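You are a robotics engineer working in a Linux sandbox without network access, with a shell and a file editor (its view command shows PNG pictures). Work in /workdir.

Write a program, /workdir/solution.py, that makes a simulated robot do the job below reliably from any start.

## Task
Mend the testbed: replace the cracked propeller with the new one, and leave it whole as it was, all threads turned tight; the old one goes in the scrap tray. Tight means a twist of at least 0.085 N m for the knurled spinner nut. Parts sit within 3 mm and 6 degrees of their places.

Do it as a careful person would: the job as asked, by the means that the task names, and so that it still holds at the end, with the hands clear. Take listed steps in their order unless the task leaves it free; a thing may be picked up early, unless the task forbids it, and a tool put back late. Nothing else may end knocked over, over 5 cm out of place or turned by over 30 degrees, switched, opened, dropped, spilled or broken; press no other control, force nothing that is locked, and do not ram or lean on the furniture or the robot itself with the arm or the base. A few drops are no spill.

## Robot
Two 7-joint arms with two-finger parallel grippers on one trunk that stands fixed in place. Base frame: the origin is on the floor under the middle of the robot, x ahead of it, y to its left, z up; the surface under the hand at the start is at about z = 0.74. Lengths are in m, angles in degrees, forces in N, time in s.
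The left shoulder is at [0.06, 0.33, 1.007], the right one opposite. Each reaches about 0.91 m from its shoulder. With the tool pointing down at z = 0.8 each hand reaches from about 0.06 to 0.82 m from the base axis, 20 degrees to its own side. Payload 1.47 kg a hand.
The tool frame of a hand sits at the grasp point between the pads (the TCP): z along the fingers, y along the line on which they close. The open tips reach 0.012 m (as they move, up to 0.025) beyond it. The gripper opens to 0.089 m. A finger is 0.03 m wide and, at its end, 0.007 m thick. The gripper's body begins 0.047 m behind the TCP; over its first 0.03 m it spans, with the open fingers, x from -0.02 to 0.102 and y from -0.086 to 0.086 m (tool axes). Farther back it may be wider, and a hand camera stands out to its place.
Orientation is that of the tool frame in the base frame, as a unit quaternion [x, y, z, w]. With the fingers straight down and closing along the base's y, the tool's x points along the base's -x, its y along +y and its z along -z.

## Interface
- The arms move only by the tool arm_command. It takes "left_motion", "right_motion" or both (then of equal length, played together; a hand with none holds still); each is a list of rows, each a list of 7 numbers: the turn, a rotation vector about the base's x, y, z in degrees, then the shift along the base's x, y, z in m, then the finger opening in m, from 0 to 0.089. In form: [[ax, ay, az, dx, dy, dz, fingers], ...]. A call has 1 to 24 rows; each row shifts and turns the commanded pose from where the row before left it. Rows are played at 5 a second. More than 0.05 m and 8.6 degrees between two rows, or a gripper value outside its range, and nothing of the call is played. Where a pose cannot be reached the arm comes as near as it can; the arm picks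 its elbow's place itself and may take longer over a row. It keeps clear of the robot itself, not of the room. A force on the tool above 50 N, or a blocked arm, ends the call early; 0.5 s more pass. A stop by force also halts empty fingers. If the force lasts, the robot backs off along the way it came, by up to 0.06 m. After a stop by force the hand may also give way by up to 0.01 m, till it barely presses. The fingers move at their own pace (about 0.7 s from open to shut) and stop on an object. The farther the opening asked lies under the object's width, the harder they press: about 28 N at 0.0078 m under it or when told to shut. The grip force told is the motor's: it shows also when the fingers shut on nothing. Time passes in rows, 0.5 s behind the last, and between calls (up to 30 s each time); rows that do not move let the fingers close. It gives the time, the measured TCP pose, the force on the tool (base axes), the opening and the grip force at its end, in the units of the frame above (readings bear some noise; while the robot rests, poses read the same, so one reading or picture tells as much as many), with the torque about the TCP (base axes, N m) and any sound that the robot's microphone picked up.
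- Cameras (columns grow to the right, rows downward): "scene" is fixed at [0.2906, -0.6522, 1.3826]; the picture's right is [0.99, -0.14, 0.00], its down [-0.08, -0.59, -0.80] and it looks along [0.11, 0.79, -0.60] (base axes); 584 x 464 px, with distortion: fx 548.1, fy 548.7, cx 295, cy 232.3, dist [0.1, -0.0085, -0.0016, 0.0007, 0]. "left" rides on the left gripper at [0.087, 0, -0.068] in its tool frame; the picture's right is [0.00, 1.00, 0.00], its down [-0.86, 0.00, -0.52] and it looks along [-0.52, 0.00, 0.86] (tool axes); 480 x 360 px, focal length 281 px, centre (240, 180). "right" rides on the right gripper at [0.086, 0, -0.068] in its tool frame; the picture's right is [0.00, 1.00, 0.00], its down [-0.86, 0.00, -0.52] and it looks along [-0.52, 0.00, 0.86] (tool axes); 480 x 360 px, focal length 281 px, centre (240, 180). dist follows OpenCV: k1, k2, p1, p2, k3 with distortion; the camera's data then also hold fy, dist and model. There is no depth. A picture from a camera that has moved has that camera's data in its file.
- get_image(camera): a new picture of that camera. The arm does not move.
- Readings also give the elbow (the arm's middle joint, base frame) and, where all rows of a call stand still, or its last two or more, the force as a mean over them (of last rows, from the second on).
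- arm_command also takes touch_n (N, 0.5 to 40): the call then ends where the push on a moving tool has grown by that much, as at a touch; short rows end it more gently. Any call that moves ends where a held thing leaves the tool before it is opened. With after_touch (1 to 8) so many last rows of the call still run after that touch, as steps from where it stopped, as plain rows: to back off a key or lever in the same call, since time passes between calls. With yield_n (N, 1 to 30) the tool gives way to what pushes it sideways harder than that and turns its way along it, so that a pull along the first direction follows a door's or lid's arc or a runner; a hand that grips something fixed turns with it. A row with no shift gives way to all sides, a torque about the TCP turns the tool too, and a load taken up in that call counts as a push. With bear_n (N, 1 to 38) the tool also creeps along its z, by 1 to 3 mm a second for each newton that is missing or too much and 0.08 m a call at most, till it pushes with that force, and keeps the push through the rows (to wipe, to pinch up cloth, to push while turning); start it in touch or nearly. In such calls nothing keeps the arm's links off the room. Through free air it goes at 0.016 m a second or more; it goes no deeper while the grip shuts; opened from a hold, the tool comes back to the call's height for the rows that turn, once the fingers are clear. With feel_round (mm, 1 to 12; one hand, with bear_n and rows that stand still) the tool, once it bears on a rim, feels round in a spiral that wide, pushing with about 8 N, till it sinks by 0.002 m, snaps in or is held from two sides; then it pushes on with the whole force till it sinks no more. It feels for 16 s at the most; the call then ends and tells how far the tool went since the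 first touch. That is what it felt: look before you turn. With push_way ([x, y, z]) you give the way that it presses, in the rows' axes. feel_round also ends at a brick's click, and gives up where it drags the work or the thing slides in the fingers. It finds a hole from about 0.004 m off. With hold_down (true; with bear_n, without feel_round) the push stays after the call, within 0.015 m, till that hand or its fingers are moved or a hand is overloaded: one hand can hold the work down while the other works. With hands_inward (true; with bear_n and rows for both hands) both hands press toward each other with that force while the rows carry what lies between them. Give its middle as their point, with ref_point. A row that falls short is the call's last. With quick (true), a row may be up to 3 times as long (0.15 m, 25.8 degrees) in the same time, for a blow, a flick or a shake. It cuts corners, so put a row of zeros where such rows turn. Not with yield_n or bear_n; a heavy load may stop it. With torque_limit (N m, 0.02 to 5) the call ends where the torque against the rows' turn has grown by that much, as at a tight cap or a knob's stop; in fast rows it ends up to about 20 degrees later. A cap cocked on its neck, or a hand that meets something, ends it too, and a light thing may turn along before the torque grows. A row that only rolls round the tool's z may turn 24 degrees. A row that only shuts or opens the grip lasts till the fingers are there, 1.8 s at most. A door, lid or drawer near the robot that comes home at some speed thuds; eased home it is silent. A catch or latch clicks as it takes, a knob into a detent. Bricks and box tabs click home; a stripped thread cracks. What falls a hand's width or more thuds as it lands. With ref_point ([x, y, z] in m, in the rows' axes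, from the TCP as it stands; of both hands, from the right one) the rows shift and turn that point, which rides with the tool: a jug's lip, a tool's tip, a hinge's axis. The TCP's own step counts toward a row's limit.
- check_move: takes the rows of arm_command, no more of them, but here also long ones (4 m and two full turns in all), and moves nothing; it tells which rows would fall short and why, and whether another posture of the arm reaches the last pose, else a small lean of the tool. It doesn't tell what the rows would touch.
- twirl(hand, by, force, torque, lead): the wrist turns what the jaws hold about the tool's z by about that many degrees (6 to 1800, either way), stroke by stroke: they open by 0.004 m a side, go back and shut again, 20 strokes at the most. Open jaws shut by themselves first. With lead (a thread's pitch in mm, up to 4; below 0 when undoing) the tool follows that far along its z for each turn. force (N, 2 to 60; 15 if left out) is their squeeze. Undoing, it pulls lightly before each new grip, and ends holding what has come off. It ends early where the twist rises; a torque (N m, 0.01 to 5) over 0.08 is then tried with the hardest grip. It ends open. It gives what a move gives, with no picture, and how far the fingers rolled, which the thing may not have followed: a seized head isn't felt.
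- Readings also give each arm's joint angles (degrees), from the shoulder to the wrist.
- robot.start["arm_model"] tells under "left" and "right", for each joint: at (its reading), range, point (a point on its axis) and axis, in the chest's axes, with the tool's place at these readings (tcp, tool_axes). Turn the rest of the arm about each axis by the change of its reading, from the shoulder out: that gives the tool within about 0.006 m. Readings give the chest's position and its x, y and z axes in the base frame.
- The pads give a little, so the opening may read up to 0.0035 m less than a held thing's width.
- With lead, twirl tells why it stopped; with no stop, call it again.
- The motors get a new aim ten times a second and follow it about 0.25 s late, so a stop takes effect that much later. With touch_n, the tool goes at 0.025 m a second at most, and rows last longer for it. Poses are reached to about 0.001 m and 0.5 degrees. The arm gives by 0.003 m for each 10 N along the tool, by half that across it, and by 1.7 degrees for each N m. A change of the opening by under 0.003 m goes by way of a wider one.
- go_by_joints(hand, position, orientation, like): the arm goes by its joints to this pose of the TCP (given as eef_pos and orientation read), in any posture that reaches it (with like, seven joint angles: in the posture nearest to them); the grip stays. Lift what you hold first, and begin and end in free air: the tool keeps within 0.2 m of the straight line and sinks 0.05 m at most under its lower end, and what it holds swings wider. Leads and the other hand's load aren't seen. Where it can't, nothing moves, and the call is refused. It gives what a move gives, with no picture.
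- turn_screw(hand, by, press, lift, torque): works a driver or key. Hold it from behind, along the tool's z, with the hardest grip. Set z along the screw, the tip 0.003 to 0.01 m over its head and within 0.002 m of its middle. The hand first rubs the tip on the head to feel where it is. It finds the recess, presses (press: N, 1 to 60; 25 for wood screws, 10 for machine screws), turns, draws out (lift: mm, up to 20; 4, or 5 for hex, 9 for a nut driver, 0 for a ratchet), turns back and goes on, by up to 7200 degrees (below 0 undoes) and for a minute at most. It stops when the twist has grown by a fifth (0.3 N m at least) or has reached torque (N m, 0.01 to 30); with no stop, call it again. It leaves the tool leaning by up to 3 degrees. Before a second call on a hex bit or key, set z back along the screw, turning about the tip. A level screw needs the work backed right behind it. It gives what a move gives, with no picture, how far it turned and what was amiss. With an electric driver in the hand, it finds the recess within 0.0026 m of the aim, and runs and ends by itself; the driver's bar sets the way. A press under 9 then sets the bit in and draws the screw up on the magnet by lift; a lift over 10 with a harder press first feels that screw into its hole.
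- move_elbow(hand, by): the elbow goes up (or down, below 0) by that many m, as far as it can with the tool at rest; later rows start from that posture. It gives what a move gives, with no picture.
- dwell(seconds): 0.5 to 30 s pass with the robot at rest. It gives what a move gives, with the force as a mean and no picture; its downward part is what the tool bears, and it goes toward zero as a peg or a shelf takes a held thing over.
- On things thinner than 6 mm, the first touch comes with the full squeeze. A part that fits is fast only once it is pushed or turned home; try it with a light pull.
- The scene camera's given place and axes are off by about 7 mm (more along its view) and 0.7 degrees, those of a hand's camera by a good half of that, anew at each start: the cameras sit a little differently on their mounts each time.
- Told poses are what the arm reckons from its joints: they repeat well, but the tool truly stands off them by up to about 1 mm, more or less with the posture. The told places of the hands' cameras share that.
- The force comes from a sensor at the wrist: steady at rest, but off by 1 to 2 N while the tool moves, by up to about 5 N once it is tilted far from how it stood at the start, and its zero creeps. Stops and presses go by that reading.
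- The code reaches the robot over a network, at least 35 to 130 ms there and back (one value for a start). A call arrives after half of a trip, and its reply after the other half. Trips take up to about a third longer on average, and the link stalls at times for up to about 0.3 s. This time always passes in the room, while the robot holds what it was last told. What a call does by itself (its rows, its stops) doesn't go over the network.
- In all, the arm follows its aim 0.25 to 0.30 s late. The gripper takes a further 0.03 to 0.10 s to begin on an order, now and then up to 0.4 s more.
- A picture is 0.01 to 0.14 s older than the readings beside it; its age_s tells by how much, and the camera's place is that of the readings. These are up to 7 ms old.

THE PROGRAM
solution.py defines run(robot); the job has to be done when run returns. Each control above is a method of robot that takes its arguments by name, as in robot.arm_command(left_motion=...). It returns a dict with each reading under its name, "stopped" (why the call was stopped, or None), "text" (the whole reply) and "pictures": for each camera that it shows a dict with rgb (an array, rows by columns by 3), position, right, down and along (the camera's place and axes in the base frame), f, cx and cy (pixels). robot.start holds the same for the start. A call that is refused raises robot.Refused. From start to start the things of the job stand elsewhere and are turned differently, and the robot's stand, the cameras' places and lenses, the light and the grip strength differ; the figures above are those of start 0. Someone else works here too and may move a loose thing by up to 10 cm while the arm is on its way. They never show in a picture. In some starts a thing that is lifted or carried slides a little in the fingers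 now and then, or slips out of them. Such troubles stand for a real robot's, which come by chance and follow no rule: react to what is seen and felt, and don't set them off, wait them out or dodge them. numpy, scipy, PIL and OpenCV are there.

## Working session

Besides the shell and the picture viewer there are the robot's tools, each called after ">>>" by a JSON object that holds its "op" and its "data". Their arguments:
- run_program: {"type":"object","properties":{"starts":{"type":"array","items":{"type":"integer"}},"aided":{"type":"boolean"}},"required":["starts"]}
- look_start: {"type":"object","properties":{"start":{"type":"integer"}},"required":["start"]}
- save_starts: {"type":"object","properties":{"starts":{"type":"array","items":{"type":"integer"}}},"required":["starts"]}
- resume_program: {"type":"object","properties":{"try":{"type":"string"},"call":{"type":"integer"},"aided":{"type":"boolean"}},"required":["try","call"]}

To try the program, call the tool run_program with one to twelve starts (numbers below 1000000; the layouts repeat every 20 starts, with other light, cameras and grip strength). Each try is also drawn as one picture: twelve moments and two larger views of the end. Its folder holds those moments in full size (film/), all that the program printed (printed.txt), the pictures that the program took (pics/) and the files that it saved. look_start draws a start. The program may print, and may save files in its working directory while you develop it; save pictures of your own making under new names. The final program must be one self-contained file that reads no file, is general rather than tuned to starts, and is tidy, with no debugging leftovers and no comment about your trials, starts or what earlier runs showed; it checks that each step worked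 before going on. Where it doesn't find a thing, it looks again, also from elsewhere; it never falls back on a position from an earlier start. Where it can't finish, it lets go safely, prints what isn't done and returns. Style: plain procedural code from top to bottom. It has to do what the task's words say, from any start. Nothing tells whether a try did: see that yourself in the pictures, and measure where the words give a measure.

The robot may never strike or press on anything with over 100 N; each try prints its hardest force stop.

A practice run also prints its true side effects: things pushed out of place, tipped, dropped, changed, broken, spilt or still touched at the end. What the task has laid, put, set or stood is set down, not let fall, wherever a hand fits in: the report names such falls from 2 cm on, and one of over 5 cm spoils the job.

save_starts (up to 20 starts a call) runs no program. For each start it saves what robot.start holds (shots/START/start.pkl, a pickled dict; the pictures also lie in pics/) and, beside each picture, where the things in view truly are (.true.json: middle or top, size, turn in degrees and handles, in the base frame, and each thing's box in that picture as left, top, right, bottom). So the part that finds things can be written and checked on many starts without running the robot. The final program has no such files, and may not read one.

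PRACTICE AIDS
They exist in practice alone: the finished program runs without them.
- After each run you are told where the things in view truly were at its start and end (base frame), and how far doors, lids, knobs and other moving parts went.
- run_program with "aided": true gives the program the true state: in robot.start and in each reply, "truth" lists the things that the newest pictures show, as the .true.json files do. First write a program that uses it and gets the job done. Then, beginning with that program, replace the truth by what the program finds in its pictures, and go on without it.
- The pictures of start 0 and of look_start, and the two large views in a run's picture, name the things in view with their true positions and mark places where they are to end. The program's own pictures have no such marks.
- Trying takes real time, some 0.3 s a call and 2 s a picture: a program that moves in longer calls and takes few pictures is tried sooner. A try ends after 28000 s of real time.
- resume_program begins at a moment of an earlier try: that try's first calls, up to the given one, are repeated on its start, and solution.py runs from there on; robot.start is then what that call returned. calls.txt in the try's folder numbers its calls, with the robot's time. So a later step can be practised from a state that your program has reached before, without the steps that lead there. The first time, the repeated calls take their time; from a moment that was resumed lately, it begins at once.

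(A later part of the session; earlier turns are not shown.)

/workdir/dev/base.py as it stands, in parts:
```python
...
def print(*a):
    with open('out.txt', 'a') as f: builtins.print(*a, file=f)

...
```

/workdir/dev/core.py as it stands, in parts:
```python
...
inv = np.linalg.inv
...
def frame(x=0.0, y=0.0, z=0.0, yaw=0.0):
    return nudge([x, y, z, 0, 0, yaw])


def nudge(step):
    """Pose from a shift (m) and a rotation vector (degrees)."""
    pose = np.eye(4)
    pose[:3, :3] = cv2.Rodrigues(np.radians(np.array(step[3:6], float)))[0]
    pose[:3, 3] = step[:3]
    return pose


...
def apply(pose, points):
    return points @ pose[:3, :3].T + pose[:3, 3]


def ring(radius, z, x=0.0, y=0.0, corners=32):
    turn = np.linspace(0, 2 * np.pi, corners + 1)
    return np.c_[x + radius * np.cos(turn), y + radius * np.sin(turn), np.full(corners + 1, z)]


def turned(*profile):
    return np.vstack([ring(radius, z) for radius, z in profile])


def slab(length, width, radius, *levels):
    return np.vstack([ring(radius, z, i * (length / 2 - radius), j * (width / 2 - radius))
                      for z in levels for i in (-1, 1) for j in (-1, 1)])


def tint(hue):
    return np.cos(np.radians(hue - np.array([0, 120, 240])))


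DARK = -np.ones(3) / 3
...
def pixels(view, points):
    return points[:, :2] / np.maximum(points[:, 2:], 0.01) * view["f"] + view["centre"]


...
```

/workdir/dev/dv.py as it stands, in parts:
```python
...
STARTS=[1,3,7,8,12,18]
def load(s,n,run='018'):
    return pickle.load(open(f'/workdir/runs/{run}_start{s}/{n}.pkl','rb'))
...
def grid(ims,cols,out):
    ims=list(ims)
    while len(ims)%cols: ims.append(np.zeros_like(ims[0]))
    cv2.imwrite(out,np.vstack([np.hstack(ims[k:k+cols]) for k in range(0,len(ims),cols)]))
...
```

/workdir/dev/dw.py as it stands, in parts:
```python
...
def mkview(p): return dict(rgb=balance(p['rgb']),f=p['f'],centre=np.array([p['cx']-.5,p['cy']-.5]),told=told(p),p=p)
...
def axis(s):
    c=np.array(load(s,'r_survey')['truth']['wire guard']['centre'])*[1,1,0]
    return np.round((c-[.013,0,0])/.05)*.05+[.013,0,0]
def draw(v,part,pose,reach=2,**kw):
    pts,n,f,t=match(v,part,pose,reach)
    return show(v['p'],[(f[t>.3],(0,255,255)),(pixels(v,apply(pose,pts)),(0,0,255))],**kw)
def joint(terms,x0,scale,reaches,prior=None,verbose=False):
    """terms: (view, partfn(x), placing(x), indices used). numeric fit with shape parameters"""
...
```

View /tmp/m1.png

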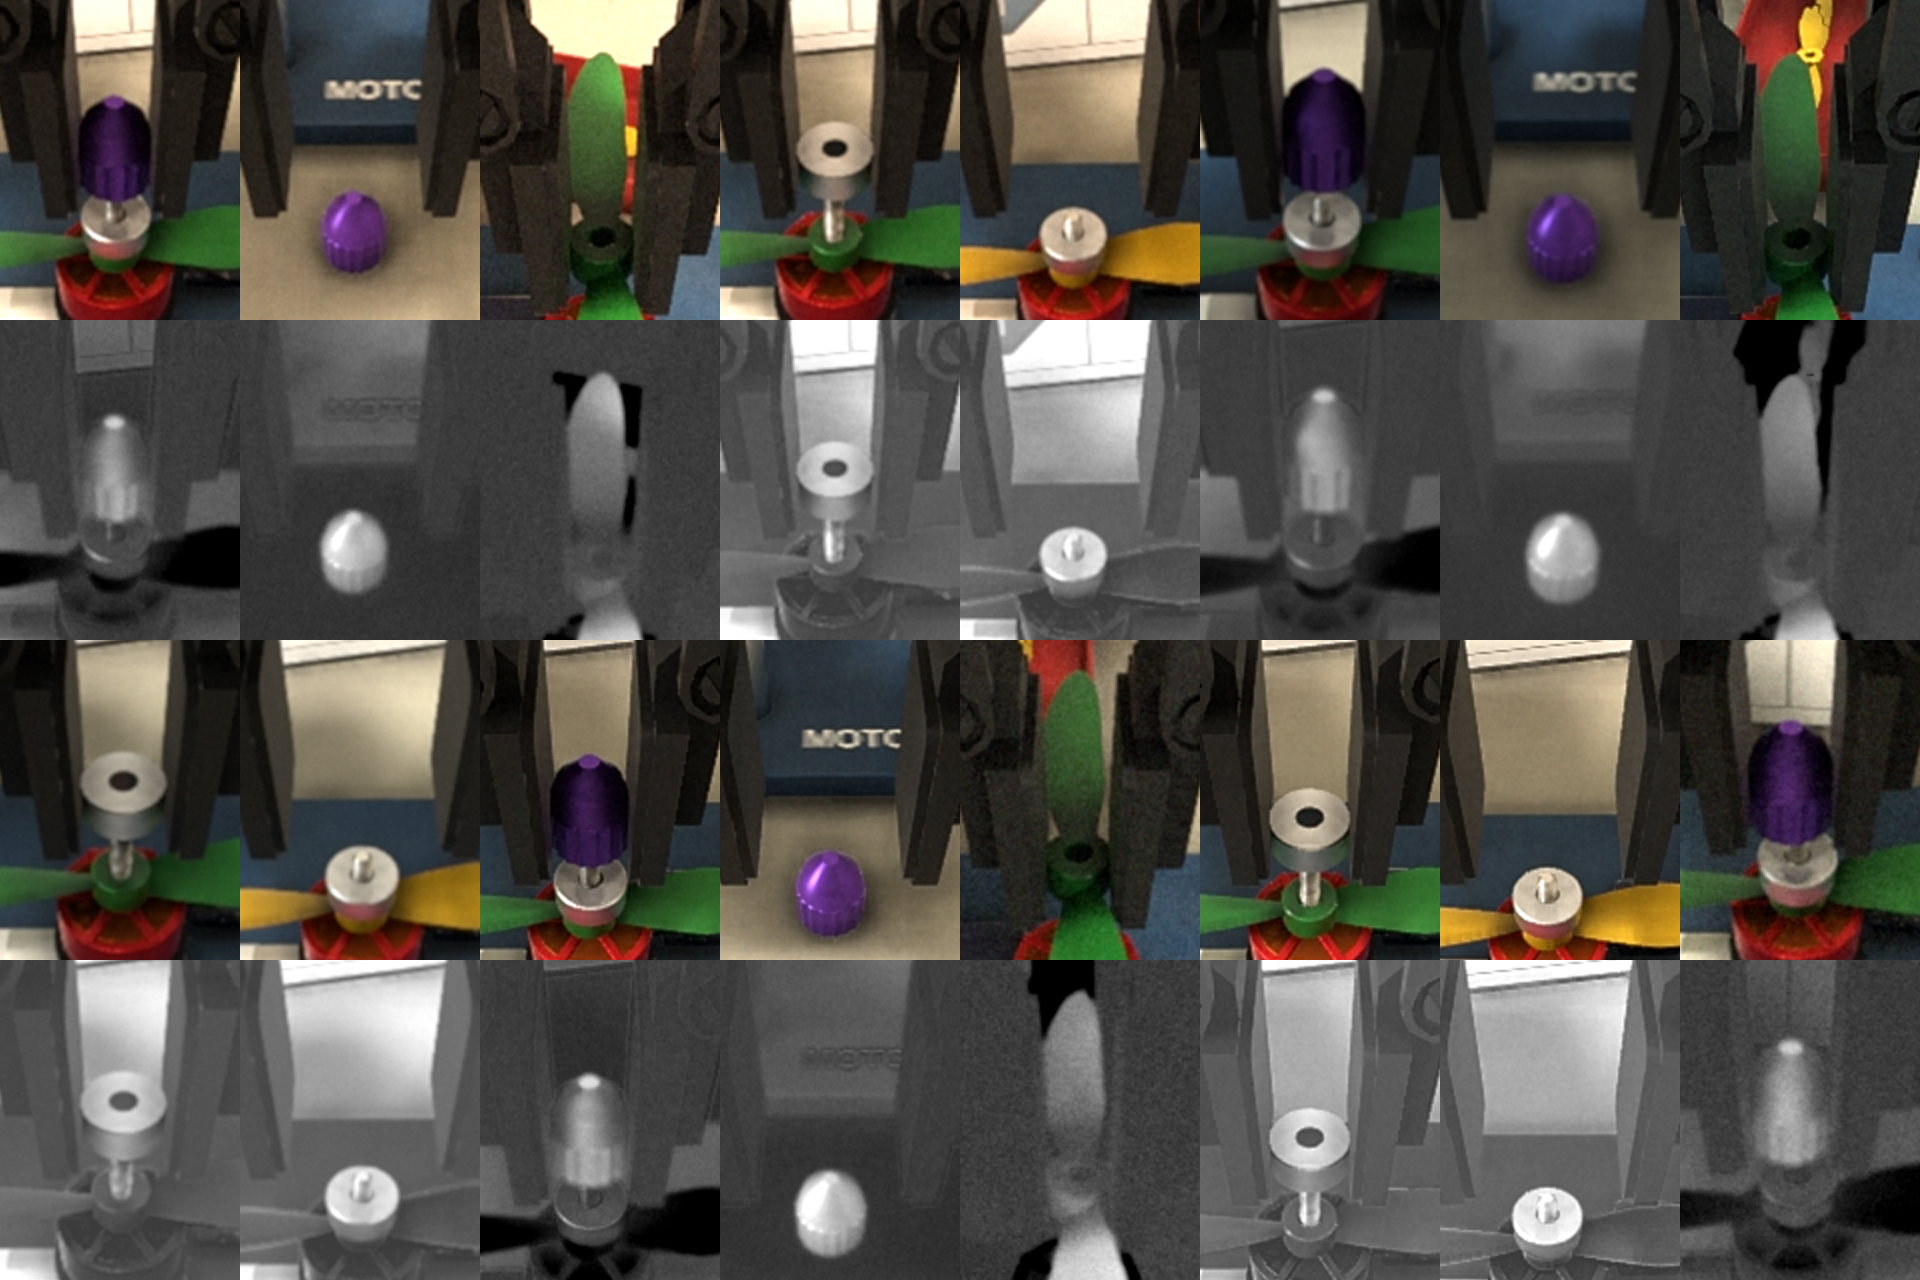

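```bash
cd /workdir/dev && cp /tmp/d.py fit_fingers.py && time python3 fit_fingers.py
```

```text
8 [0.29 0.57 2.47]
6 [0.26 0.47 1.43]
4 [0.21 0.39 0.91]
3 [0.18 0.34 0.75]
2 [0.15 0.29 0.59]
2 [0.14 0.28 0.58]
2 [0.14 0.28 0.58]
[188.94 188.97  10.02 741.4   11.27   4.16  10.25  13.95  13.44  -0.44   9.24]
1 left [ -1.19  -3.51 -13.83   0.12  -0.13   0.17] mean shift [ 0.02  0.02 -0.05] true mount [ 94.7  -0.6 -74.6]
1 right [ 0.57  4.7  -1.09 -0.44 -0.09 -0.38] mean shift [ 0.04 -0.02 -0.03] true mount [ 83.6   0.6 -71.2]
3 left [-0.91 -2.06  1.07  0.35  0.23  0.19] mean shift [-0.02 -0.02  0.09] true mount [ 87.6  -1.4 -65.7]
3 right [ 0.22  1.61  1.25 -0.01  0.07 -0.03] mean shift [-0.03 -0.01  0.02] true mount [ 84.2   0.7 -67.6]
7 left [ 0.86 -0.26  3.6   0.31 -0.09  0.25] mean shift [ 0.04 -0.   -0.03] true mount [ 85.5   1.1 -64.4]
7 right [ 0.32  3.29 -2.25 -0.37 -0.09  0.37] mean shift [ 0.   -0.02  0.16] true mount [ 84.5  -0.3 -71.6]
8 left [-0.46  3.42 -0.97 -0.23 -0.55  0.08] mean shift [-0.02 -0.01 -0.04] true mount [ 84.6  -0.9 -70.2]
8 right [-0.17 -1.1  -1.23 -0.02 -0.03  0.1 ] mean shift [-0.07  0.02  0.06] true mount [ 87.5  -0.1 -68.5]
12 left [-0.63 -1.69  6.48  0.13 -0.01  0.05] mean shift [ 0.01 -0.    0.08] true mount [ 84.7  -1.2 -61.1]
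12 right [-1.47 -2.4   2.53  0.12  0.34 -0.03] mean shift [-0.03  0.   -0.28] true mount [ 86.9  -1.  -64.6]
18 left [-1.82 -0.99  6.31  0.27  0.02 -0.1 ] mean shift [-0.07 -0.02 -0.07] true mount [ 83.5  -1.7 -61.7]
18 right [ 3.01 -1.39 -5.29 -0.15  0.25  0.19] mean shift [-0.1   0.08 -0.03] true mount [ 91.    3.5 -71.8]
real	0m9.208s
user	0m8.865s
sys	0m0.545s
```

View /tmp/m1.png

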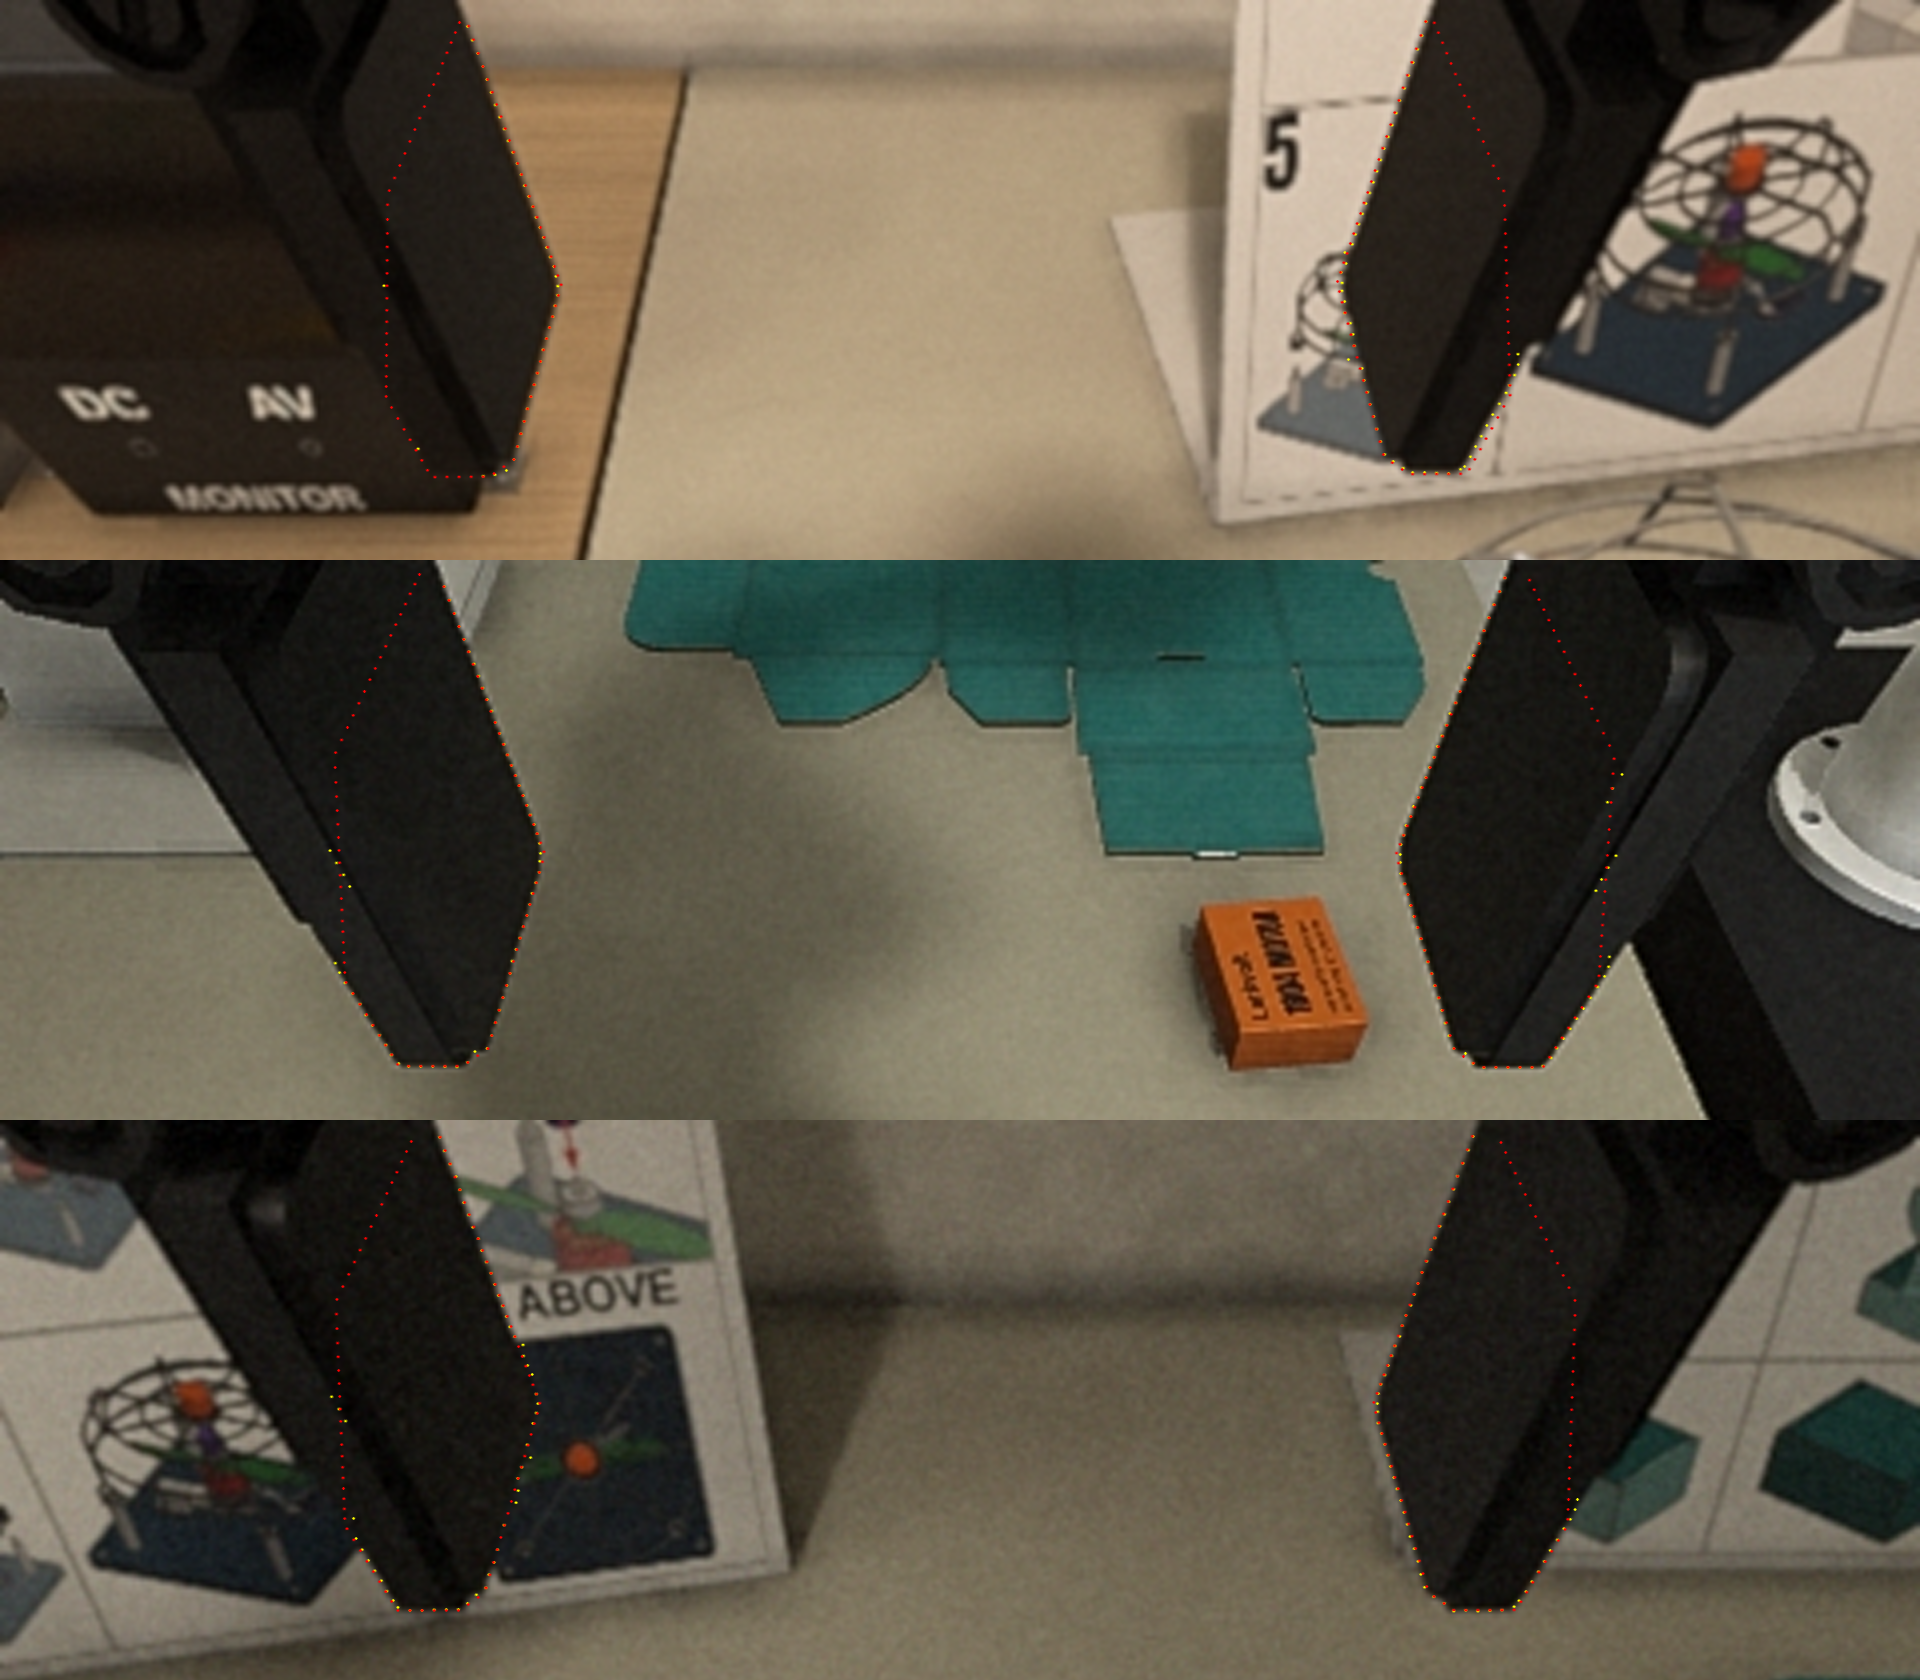

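```bash
cd /workdir/dev && sed -i 's/x0=\[.189,.189,.01,.741,.0145,.002,.0075,.0115,.0135,0,.0105\]; sc=\[.002,.002,.002,.002\]+\[.001\]\*7/x0=[.189,.189,.01,.741,.015,.002,.0075,.0115,.0135,0,.0105]; sc=[.002,.002,.002,.002]+[.00001,.001,.001,.001,.001,.001,.001]/; s/sc+=\[.0002\]\*3/sc+=[.0005]*3/; s/for z in (g\[3\],.003)/for z in (g[3],0)/' fit_fingers.py && python3 fit_fingers.py | tail -13 && cat > fit_guard.py <<'E'
from dw import *
CAL=pickle.load(open('cal1.pkl','rb'))
def guard(g):
    r1,z1,r2,z2,r3,z3,r4,z4,zs,rs,kr,kz0,kz1,kf,r5,z5,re,ze=g
    part=[(ring(r,z,corners=48),None) for r,z in((r1,z1),(r2,z2),(r3,z3),(r4,z4))]
    for a in range(0,360,45):
        part.append((apply(frame(yaw=a),np.array([[.02,0,zs],[rs,0,zs],[r5,0,z5]])),None))
    for a in range(45,360,90):
        part.append((apply(frame(yaw=a),ring(.0052,ze,x=re)),None))
    part.append((turned((kr,kz0),(kr,kz1-kf),(kr-.3*kf,kz1-.3*kf),(kr-kf,kz1)),tint(18)))
    return part
x0=[.042,.058,.072,.058,.092,.043,.092,.018,.059,.082,.012,.063,.082,.002,.093,.043,.088,.001]; N=len(x0); sc=[.003]*N
terms=[]
for s in STARTS:
    c=axis(s)
    for n in ['guard_above','guard_near','guard_held','guard_on','l_survey']:
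        v=mkview(load(s,n)); j=len(x0); x0+=[0,0,0,0,0,0]; sc+=[.00005]*3+[.02]*3
        terms.append((v,lambda x:guard(x[:N]),lambda x,v=v,j=j,c=c,s=s:inv(v['told']@CAL[s,'left'])@frame(c[0],c[1],.792)@nudge(x[j:j+6]),[*range(N),*range(j,j+6)]))
if len(sys.argv)>1:
    x=joint(terms,x0,sc,[6,5,4,3,3,2,2],verbose=True)
else: x=np.array(x0)
print(np.round(x[:N]*1000,2))
grid([draw(t[0],t[1](x),t[2](x)) for t in (terms[5],terms[6],terms[7],terms[9])],2,'/tmp/m1.png')
E
python3 fit_guard.py
```

```text
[188.53 188.49   9.97 741.17  15.     1.84   7.52  10.42  13.35  -0.47   9.74]
1 left [ -1.19  -3.78 -13.23   0.09  -0.13   0.17] mean shift [ 0.02  0.08 -0.19] true mount [ 94.6  -0.6 -73.9]
1 right [ 0.54  4.23 -0.61 -0.48 -0.08 -0.38] mean shift [ 0.06 -0.04 -0.24] true mount [ 83.8   0.5 -70.5]
3 left [-0.92 -2.23  1.23  0.3   0.22  0.17] mean shift [-0.1  -0.1   0.44] true mount [ 87.7  -1.4 -65.4]
3 right [ 0.28  1.23  1.71 -0.05  0.04 -0.04] mean shift [-0.12  0.01 -0.09] true mount [ 84.3   0.8 -67. ]
7 left [ 0.85 -0.58  4.14  0.25 -0.09  0.24] mean shift [ 0.09 -0.01 -0.1 ] true mount [ 85.4   1.1 -63.7]
7 right [ 0.33  2.89 -1.84 -0.41 -0.09  0.36] mean shift [-0.01 -0.02  0.19] true mount [ 84.6  -0.3 -71. ]
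8 left [-0.5   2.95 -0.44 -0.29 -0.53  0.09] mean shift [-0.06  0.07 -0.11] true mount [ 84.7  -1.  -69.5]
8 right [-0.07 -1.38 -0.8  -0.04 -0.09  0.09] mean shift [-0.25  0.13  0.04] true mount [ 87.5  -0.  -68. ]
12 left [-0.62 -1.91  6.81  0.08 -0.02  0.05] mean shift [-0.03 -0.02  0.28] true mount [ 84.7  -1.2 -60.8]
12 right [-1.41 -2.67  3.06  0.11  0.3  -0.05] mean shift [-0.16 -0.01 -0.6 ] true mount [ 86.9  -1.  -64. ]
18 left [-1.9  -1.91  7.19  0.16  0.01 -0.14] mean shift [-0.26 -0.13 -0.6 ] true mount [ 83.8  -1.8 -60.4]
18 right [ 3.19 -1.58 -4.84 -0.1   0.15  0.15] mean shift [-0.44  0.44 -0.2 ] true mount [ 91.    3.7 -71.3]
[42. 58. 72. 58. 92. 43. 92. 18. 59. 82. 12. 63. 82.  2. 93. 43. 88.  1.]
```

View /tmp/m1.png

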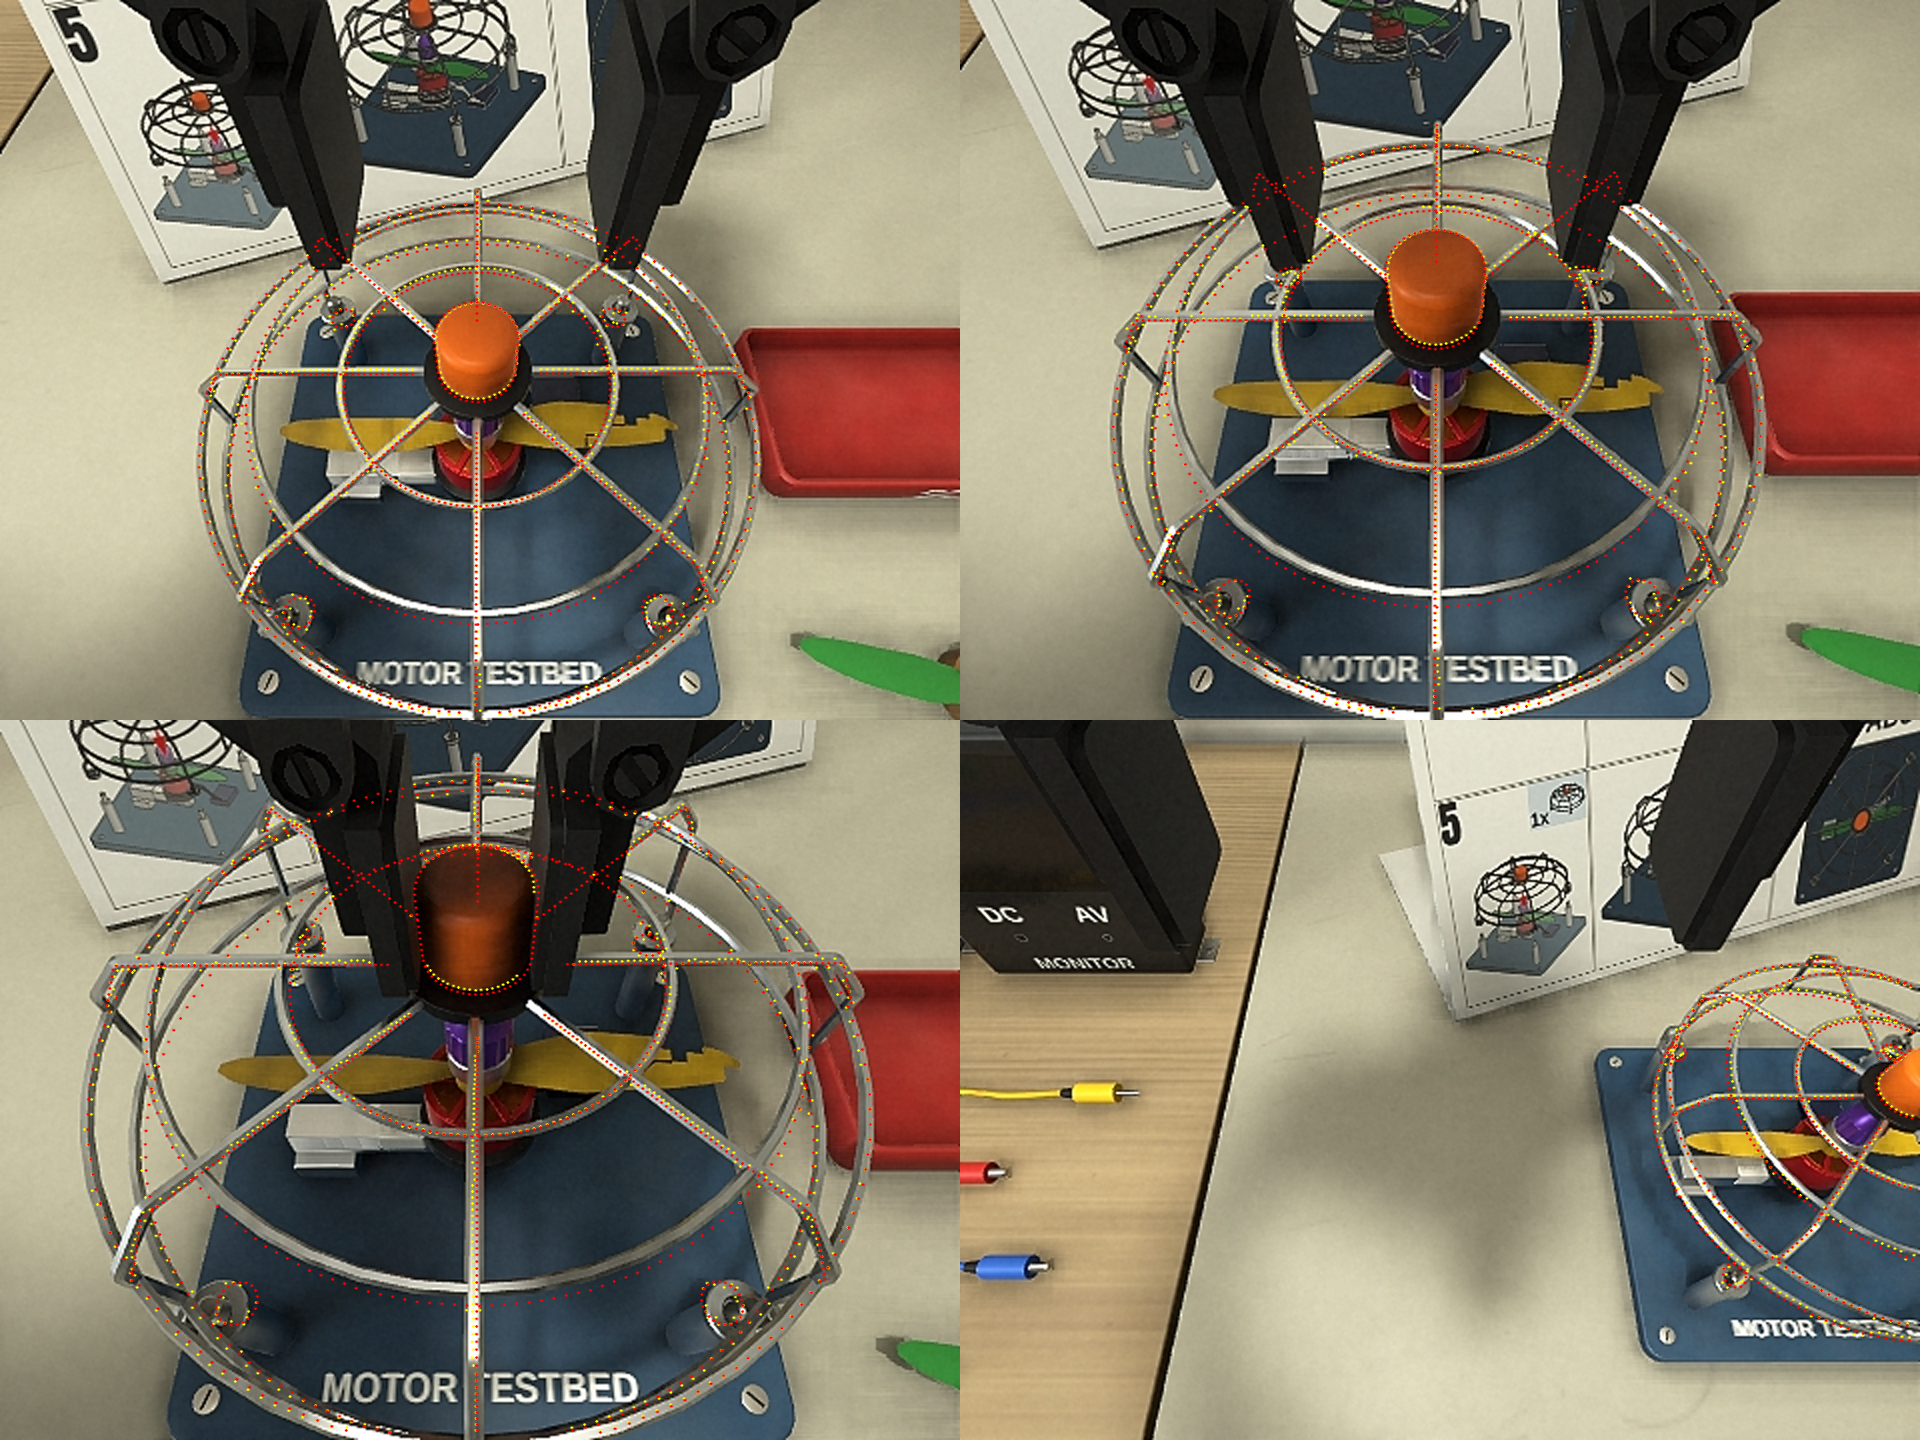

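```bash
cd /workdir/dev && sed -i 's/sc+=\[.0005\]\*3/sc+=[.0003,.0003,.00005]/' fit_fingers.py && python3 fit_fingers.py | tail -13 && sed -i 's/x0=\[.042,.058,.072,.058,.092,.043,.092,.018,.059,.082/x0=[.043,.06,.070,.06,.092,.044,.092,.021,.06,.081/' fit_guard.py && python3 fit_guard.py 1
```

```text
[188.82 188.84   9.98 741.15  15.     1.91   7.59  10.12  13.47  -0.37   9.47]
1 left [ -1.2   -3.66 -13.75   0.09  -0.13   0.17] mean shift [ 0.01  0.04 -0.  ] true mount [ 94.8  -0.6 -74.4]
1 right [ 0.56  4.36 -1.04 -0.49 -0.09 -0.38] mean shift [ 0.04 -0.01 -0.01] true mount [ 83.9   0.6 -71. ]
3 left [-0.91 -2.26  1.24  0.32  0.23  0.18] mean shift [-0.03 -0.04  0.  ] true mount [ 87.7  -1.4 -65.4]
3 right [ 0.24  1.35  1.33 -0.05  0.06 -0.03] mean shift [-0.06 -0.    0.  ] true mount [ 84.4   0.8 -67.4]
7 left [ 0.84 -0.42  3.68  0.28 -0.08  0.25] mean shift [ 0.05 -0.   -0.  ] true mount [ 85.5   1.  -64.2]
7 right [ 0.33  3.03 -2.14 -0.39 -0.09  0.37] mean shift [ 0.   -0.04  0.01] true mount [ 84.6  -0.3 -71.3]
8 left [-0.45  3.14 -0.92 -0.28 -0.55  0.09] mean shift [-0.03  0.01 -0.  ] true mount [ 84.8  -0.9 -70.1]
8 right [-0.14 -1.28 -1.14 -0.05 -0.04  0.1 ] mean shift [-0.13  0.04  0.01] true mount [ 87.6  -0.1 -68.3]
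12 left [-0.66 -1.81  6.64  0.12 -0.    0.05] mean shift [ 0.01 -0.02  0.01] true mount [ 84.7  -1.2 -60.9]
12 right [-1.45 -2.57  2.52  0.06  0.33 -0.04] mean shift [-0.05  0.01 -0.02] true mount [ 87.1  -1.  -64.5]
18 left [-1.86 -1.26  6.31  0.22  0.02 -0.11] mean shift [-0.14 -0.02 -0.  ] true mount [ 83.7  -1.8 -61.5]
18 right [ 3.08 -1.58 -5.22 -0.18  0.21  0.17] mean shift [-0.22  0.2  -0.  ] true mount [ 91.2   3.6 -71.7]
6 [0.86 2.22 4.49]
5 [0.83 2.   3.99]
4 [0.76 1.7  3.21]
3 [0.65 1.41 2.47]
3 [0.64 1.4  2.46]
2 [0.56 1.1  1.82]
2 [0.55 1.09 1.81]
[42.94 60.49 69.94 60.42 92.18 42.01 92.06 21.88 60.69 80.68 12.01 64.63 82.13  2.76 94.85 44.59 89.36  1.71]
```

View /tmp/m1.png

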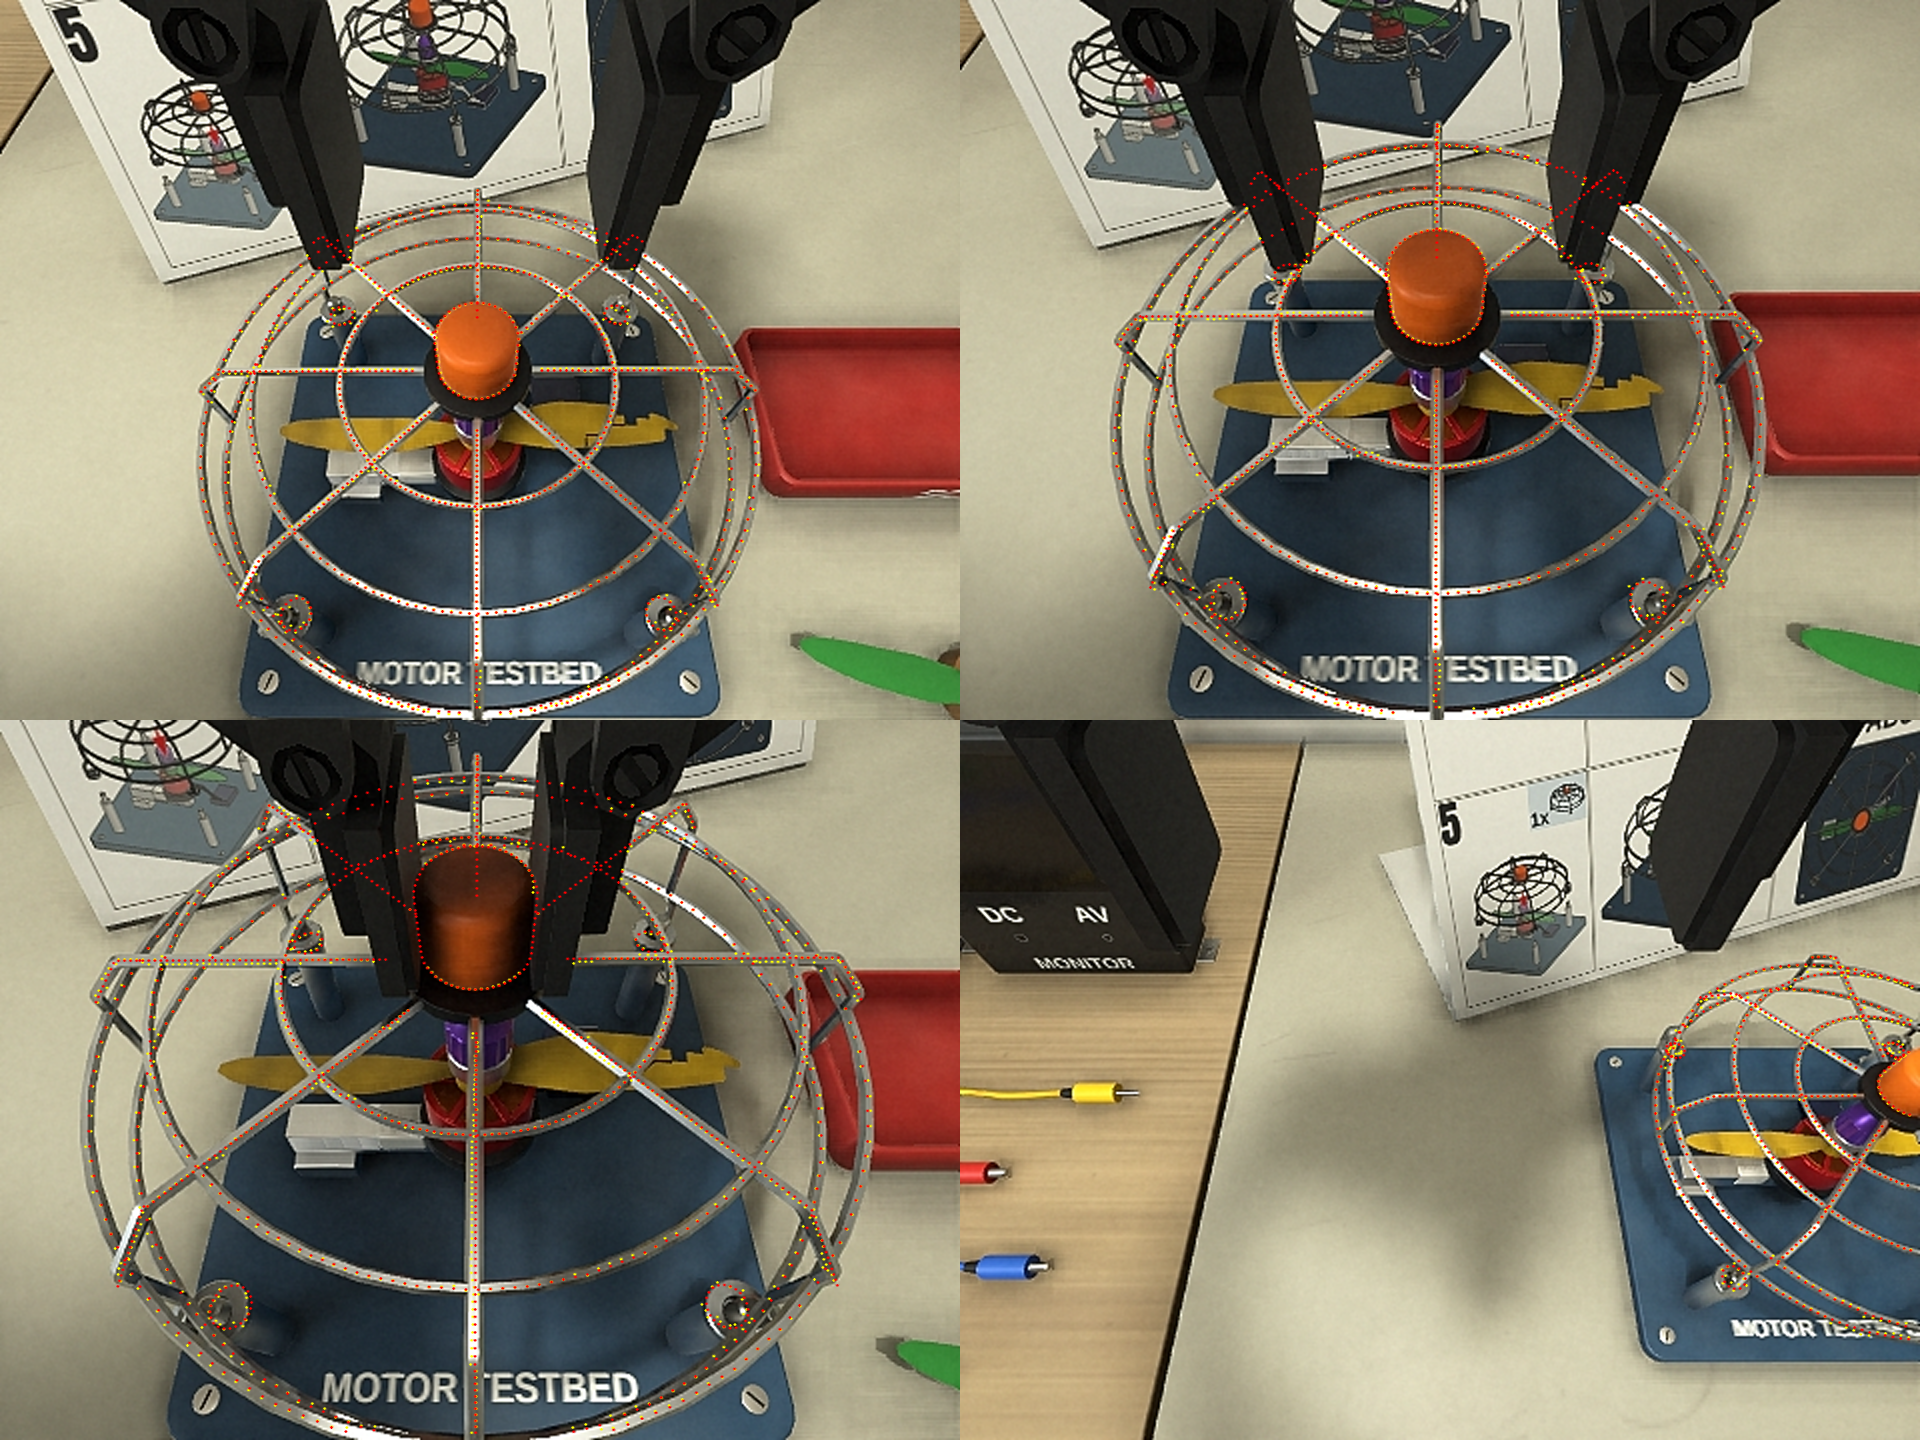

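```bash
cd /workdir/dev && cat > fit_rest.py <<'E'
from dw import *
CAL=pickle.load(open('cal1.pkl','rb'))
def tpose(p,name):
    t=p['truth'][name]; c=t['centre']; z=t['foot_top_z'][0]
    return frame(c[0],c[1],z,t['yaw'])
def run(label,fn,x0,sc,pics,reaches=[6,4,3,2,2,2],ps=[.0003,.0003,.0001,0.02,0.02,.4],zs=None,box=None,sc_=3):
    N=len(x0); x0=list(x0); sc=list(sc); terms=[]
    for s in STARTS:
        for n,h,name,z,kw in pics:
            v=mkview(load(s,n)); j=len(x0); x0+=[0]*6; sc+=ps
            P=tpose(v['p'],name); P[2,3]=z
            terms.append((v,lambda x,kw=kw:fn(x[:N],*kw),lambda x,v=v,j=j,P=P,s=s,h=h:inv(v['told']@CAL[s,h])@P@nudge(x[j:j+6]),[*range(N),*range(j,j+6)]))
    x=joint(terms,x0,sc,reaches,verbose=False)
    print(label,np.round(x[:N]*1000,2).tolist())
    d=x[N:].reshape(len(STARTS),len(pics),6)*[1000,1000,1000,1,1,1]
    print('  per picture mean',np.round(d.mean(0)[:,[0,1,5]],2).tolist())
    ims=[]
    for t in terms[len(pics)*3:len(pics)*4]:
        c=pixels(t[0],t[2](x)[None,:3,3])[0].astype(int); w=box
        u=np.clip(c[0]-w,0,480-2*w); vv=np.clip(c[1]-w,0,360-2*w)
        ims.append(cv2.resize(draw(t[0],t[1](x),t[2](x),box=(u,vv,u+2*w,vv+2*w),sc=sc_,gain=1.3),(480,480),interpolation=cv2.INTER_AREA))
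    return ims
ims=[]
NZ=[0,.008,.012,.016,.019,.022]
ims+=run('nut',lambda g:[(turned((g[0],g[6]),*zip(g[1:5],NZ[1:5]),(g[5],g[7])),tint(-97))],[.0086,.0086,.008,.0063,.004,.0015,0,.022],[.001]*8,
 [('nut_above','left','knurled spinner nut',.819,()),('nut_near','left','knurled spinner nut',.819,()),('nut2_near','left','knurled spinner nut',.74,()),('nut2_open','left','knurled spinner nut',.74,())],box=40,sc_=6)
ims+=run('washer',lambda g:[(ring(g[0],g[2]),-DARK),(ring(g[1],g[2]),DARK)],[.009,.0027,.008],[.001]*3,
 [('washer2_above','left','thick washer',.75,()),('washer2_near','left','thick washer',.75,()),('washer2_open','left','thick washer',.75,()),('old_near','right','thick washer',.75,())],box=40,sc_=6,reaches=[3,2,2,2])
ST=[.009,.018,.03,.045,.06,.07,.076]
def prop(g,hue):
    B=np.array([(r,g[4*i+2*k],g[4*i+2*k+1]) for i,r in enumerate(ST) for k in (0,1)]); B[-2:,0]=g[28]
    return [(B,tint(hue)),(B*[-1,-1,1],tint(hue))][:1 if hue<90 else 2]+[(turned((.0072,0),(.0072,.009)),tint(hue))][:0]
x0=[]
for w in [.004,.008,.0105,.0098,.0075,.005,.002]: x0+=[w,.0045,-w,.0045]
def prop2(g,hue):
    P=prop(g,hue)
    if hue<90: P=[(P[0][0]*[-1,-1,1],P[0][1])]
    return P
ims+=run('prop',prop2,x0+[.076],[.002]*29,[('new_above','right','new propeller',.752,(125,)),('new_near','right','new propeller',.752,(125,)),('new_on','right','new propeller',.802,(125,)),('washer_on','left','new propeller',.802,(125,)),('nut_near','left','cracked propeller',.802,(47,)),('old_near','right','cracked propeller',.802,(47,))],box=160)
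ims+=run('tray',lambda g:[(np.vstack([slab(g[0],g[1],g[2],g[3]),slab(g[4],g[5],g[2],0)]),tint(0))],[.19,.085,.008,.022,.185,.08],[.003,.003,.003,.0005,.003,.003],[('r_tray','right','scrap tray',.74,()),('r_survey','right','scrap tray',.74,())],box=160)
grid(ims,4,'/tmp/m1.png')
E
python3 fit_rest.py
```

```text
nut [8.96, 8.6, 8.79, 7.54, 5.4, 1.94, 1.36, 22.71]
  per picture mean [[-0.01, -0.16, 0.0], [-0.05, -0.06, -0.0], [-0.03, -0.15, 0.0], [-0.03, -0.04, -0.0]]
washer [9.06, 2.68, 8.32]
  per picture mean [[-0.03, 0.0, -0.0], [-0.03, -0.05, -0.0], [0.03, 0.14, 0.0], [-0.18, 0.06, 0.0]]
prop [5.2, 7.12, -3.08, 2.11, 7.61, 8.47, -6.1, 3.27, 10.38, 8.35, -10.5, 4.5, 9.83, 7.72, -7.88, 3.36, 7.9, 6.97, -7.5, 4.5, 5.03, 6.53, -4.04, 4.58, 1.68, 5.63, -1.61, 5.33, 75.85]
  per picture mean [[0.05, -0.2, -0.09], [0.05, -0.06, -0.16], [0.11, 0.17, 0.09], [0.23, -0.06, 0.05], [0.01, -0.18, 0.2], [0.01, -0.01, -0.06]]
tray [189.83, 85.07, 8.54, 21.76, 185.42, 79.98]
  per picture mean [[-0.05, -0.01, -0.06], [0.01, -0.02, -0.09]]
```

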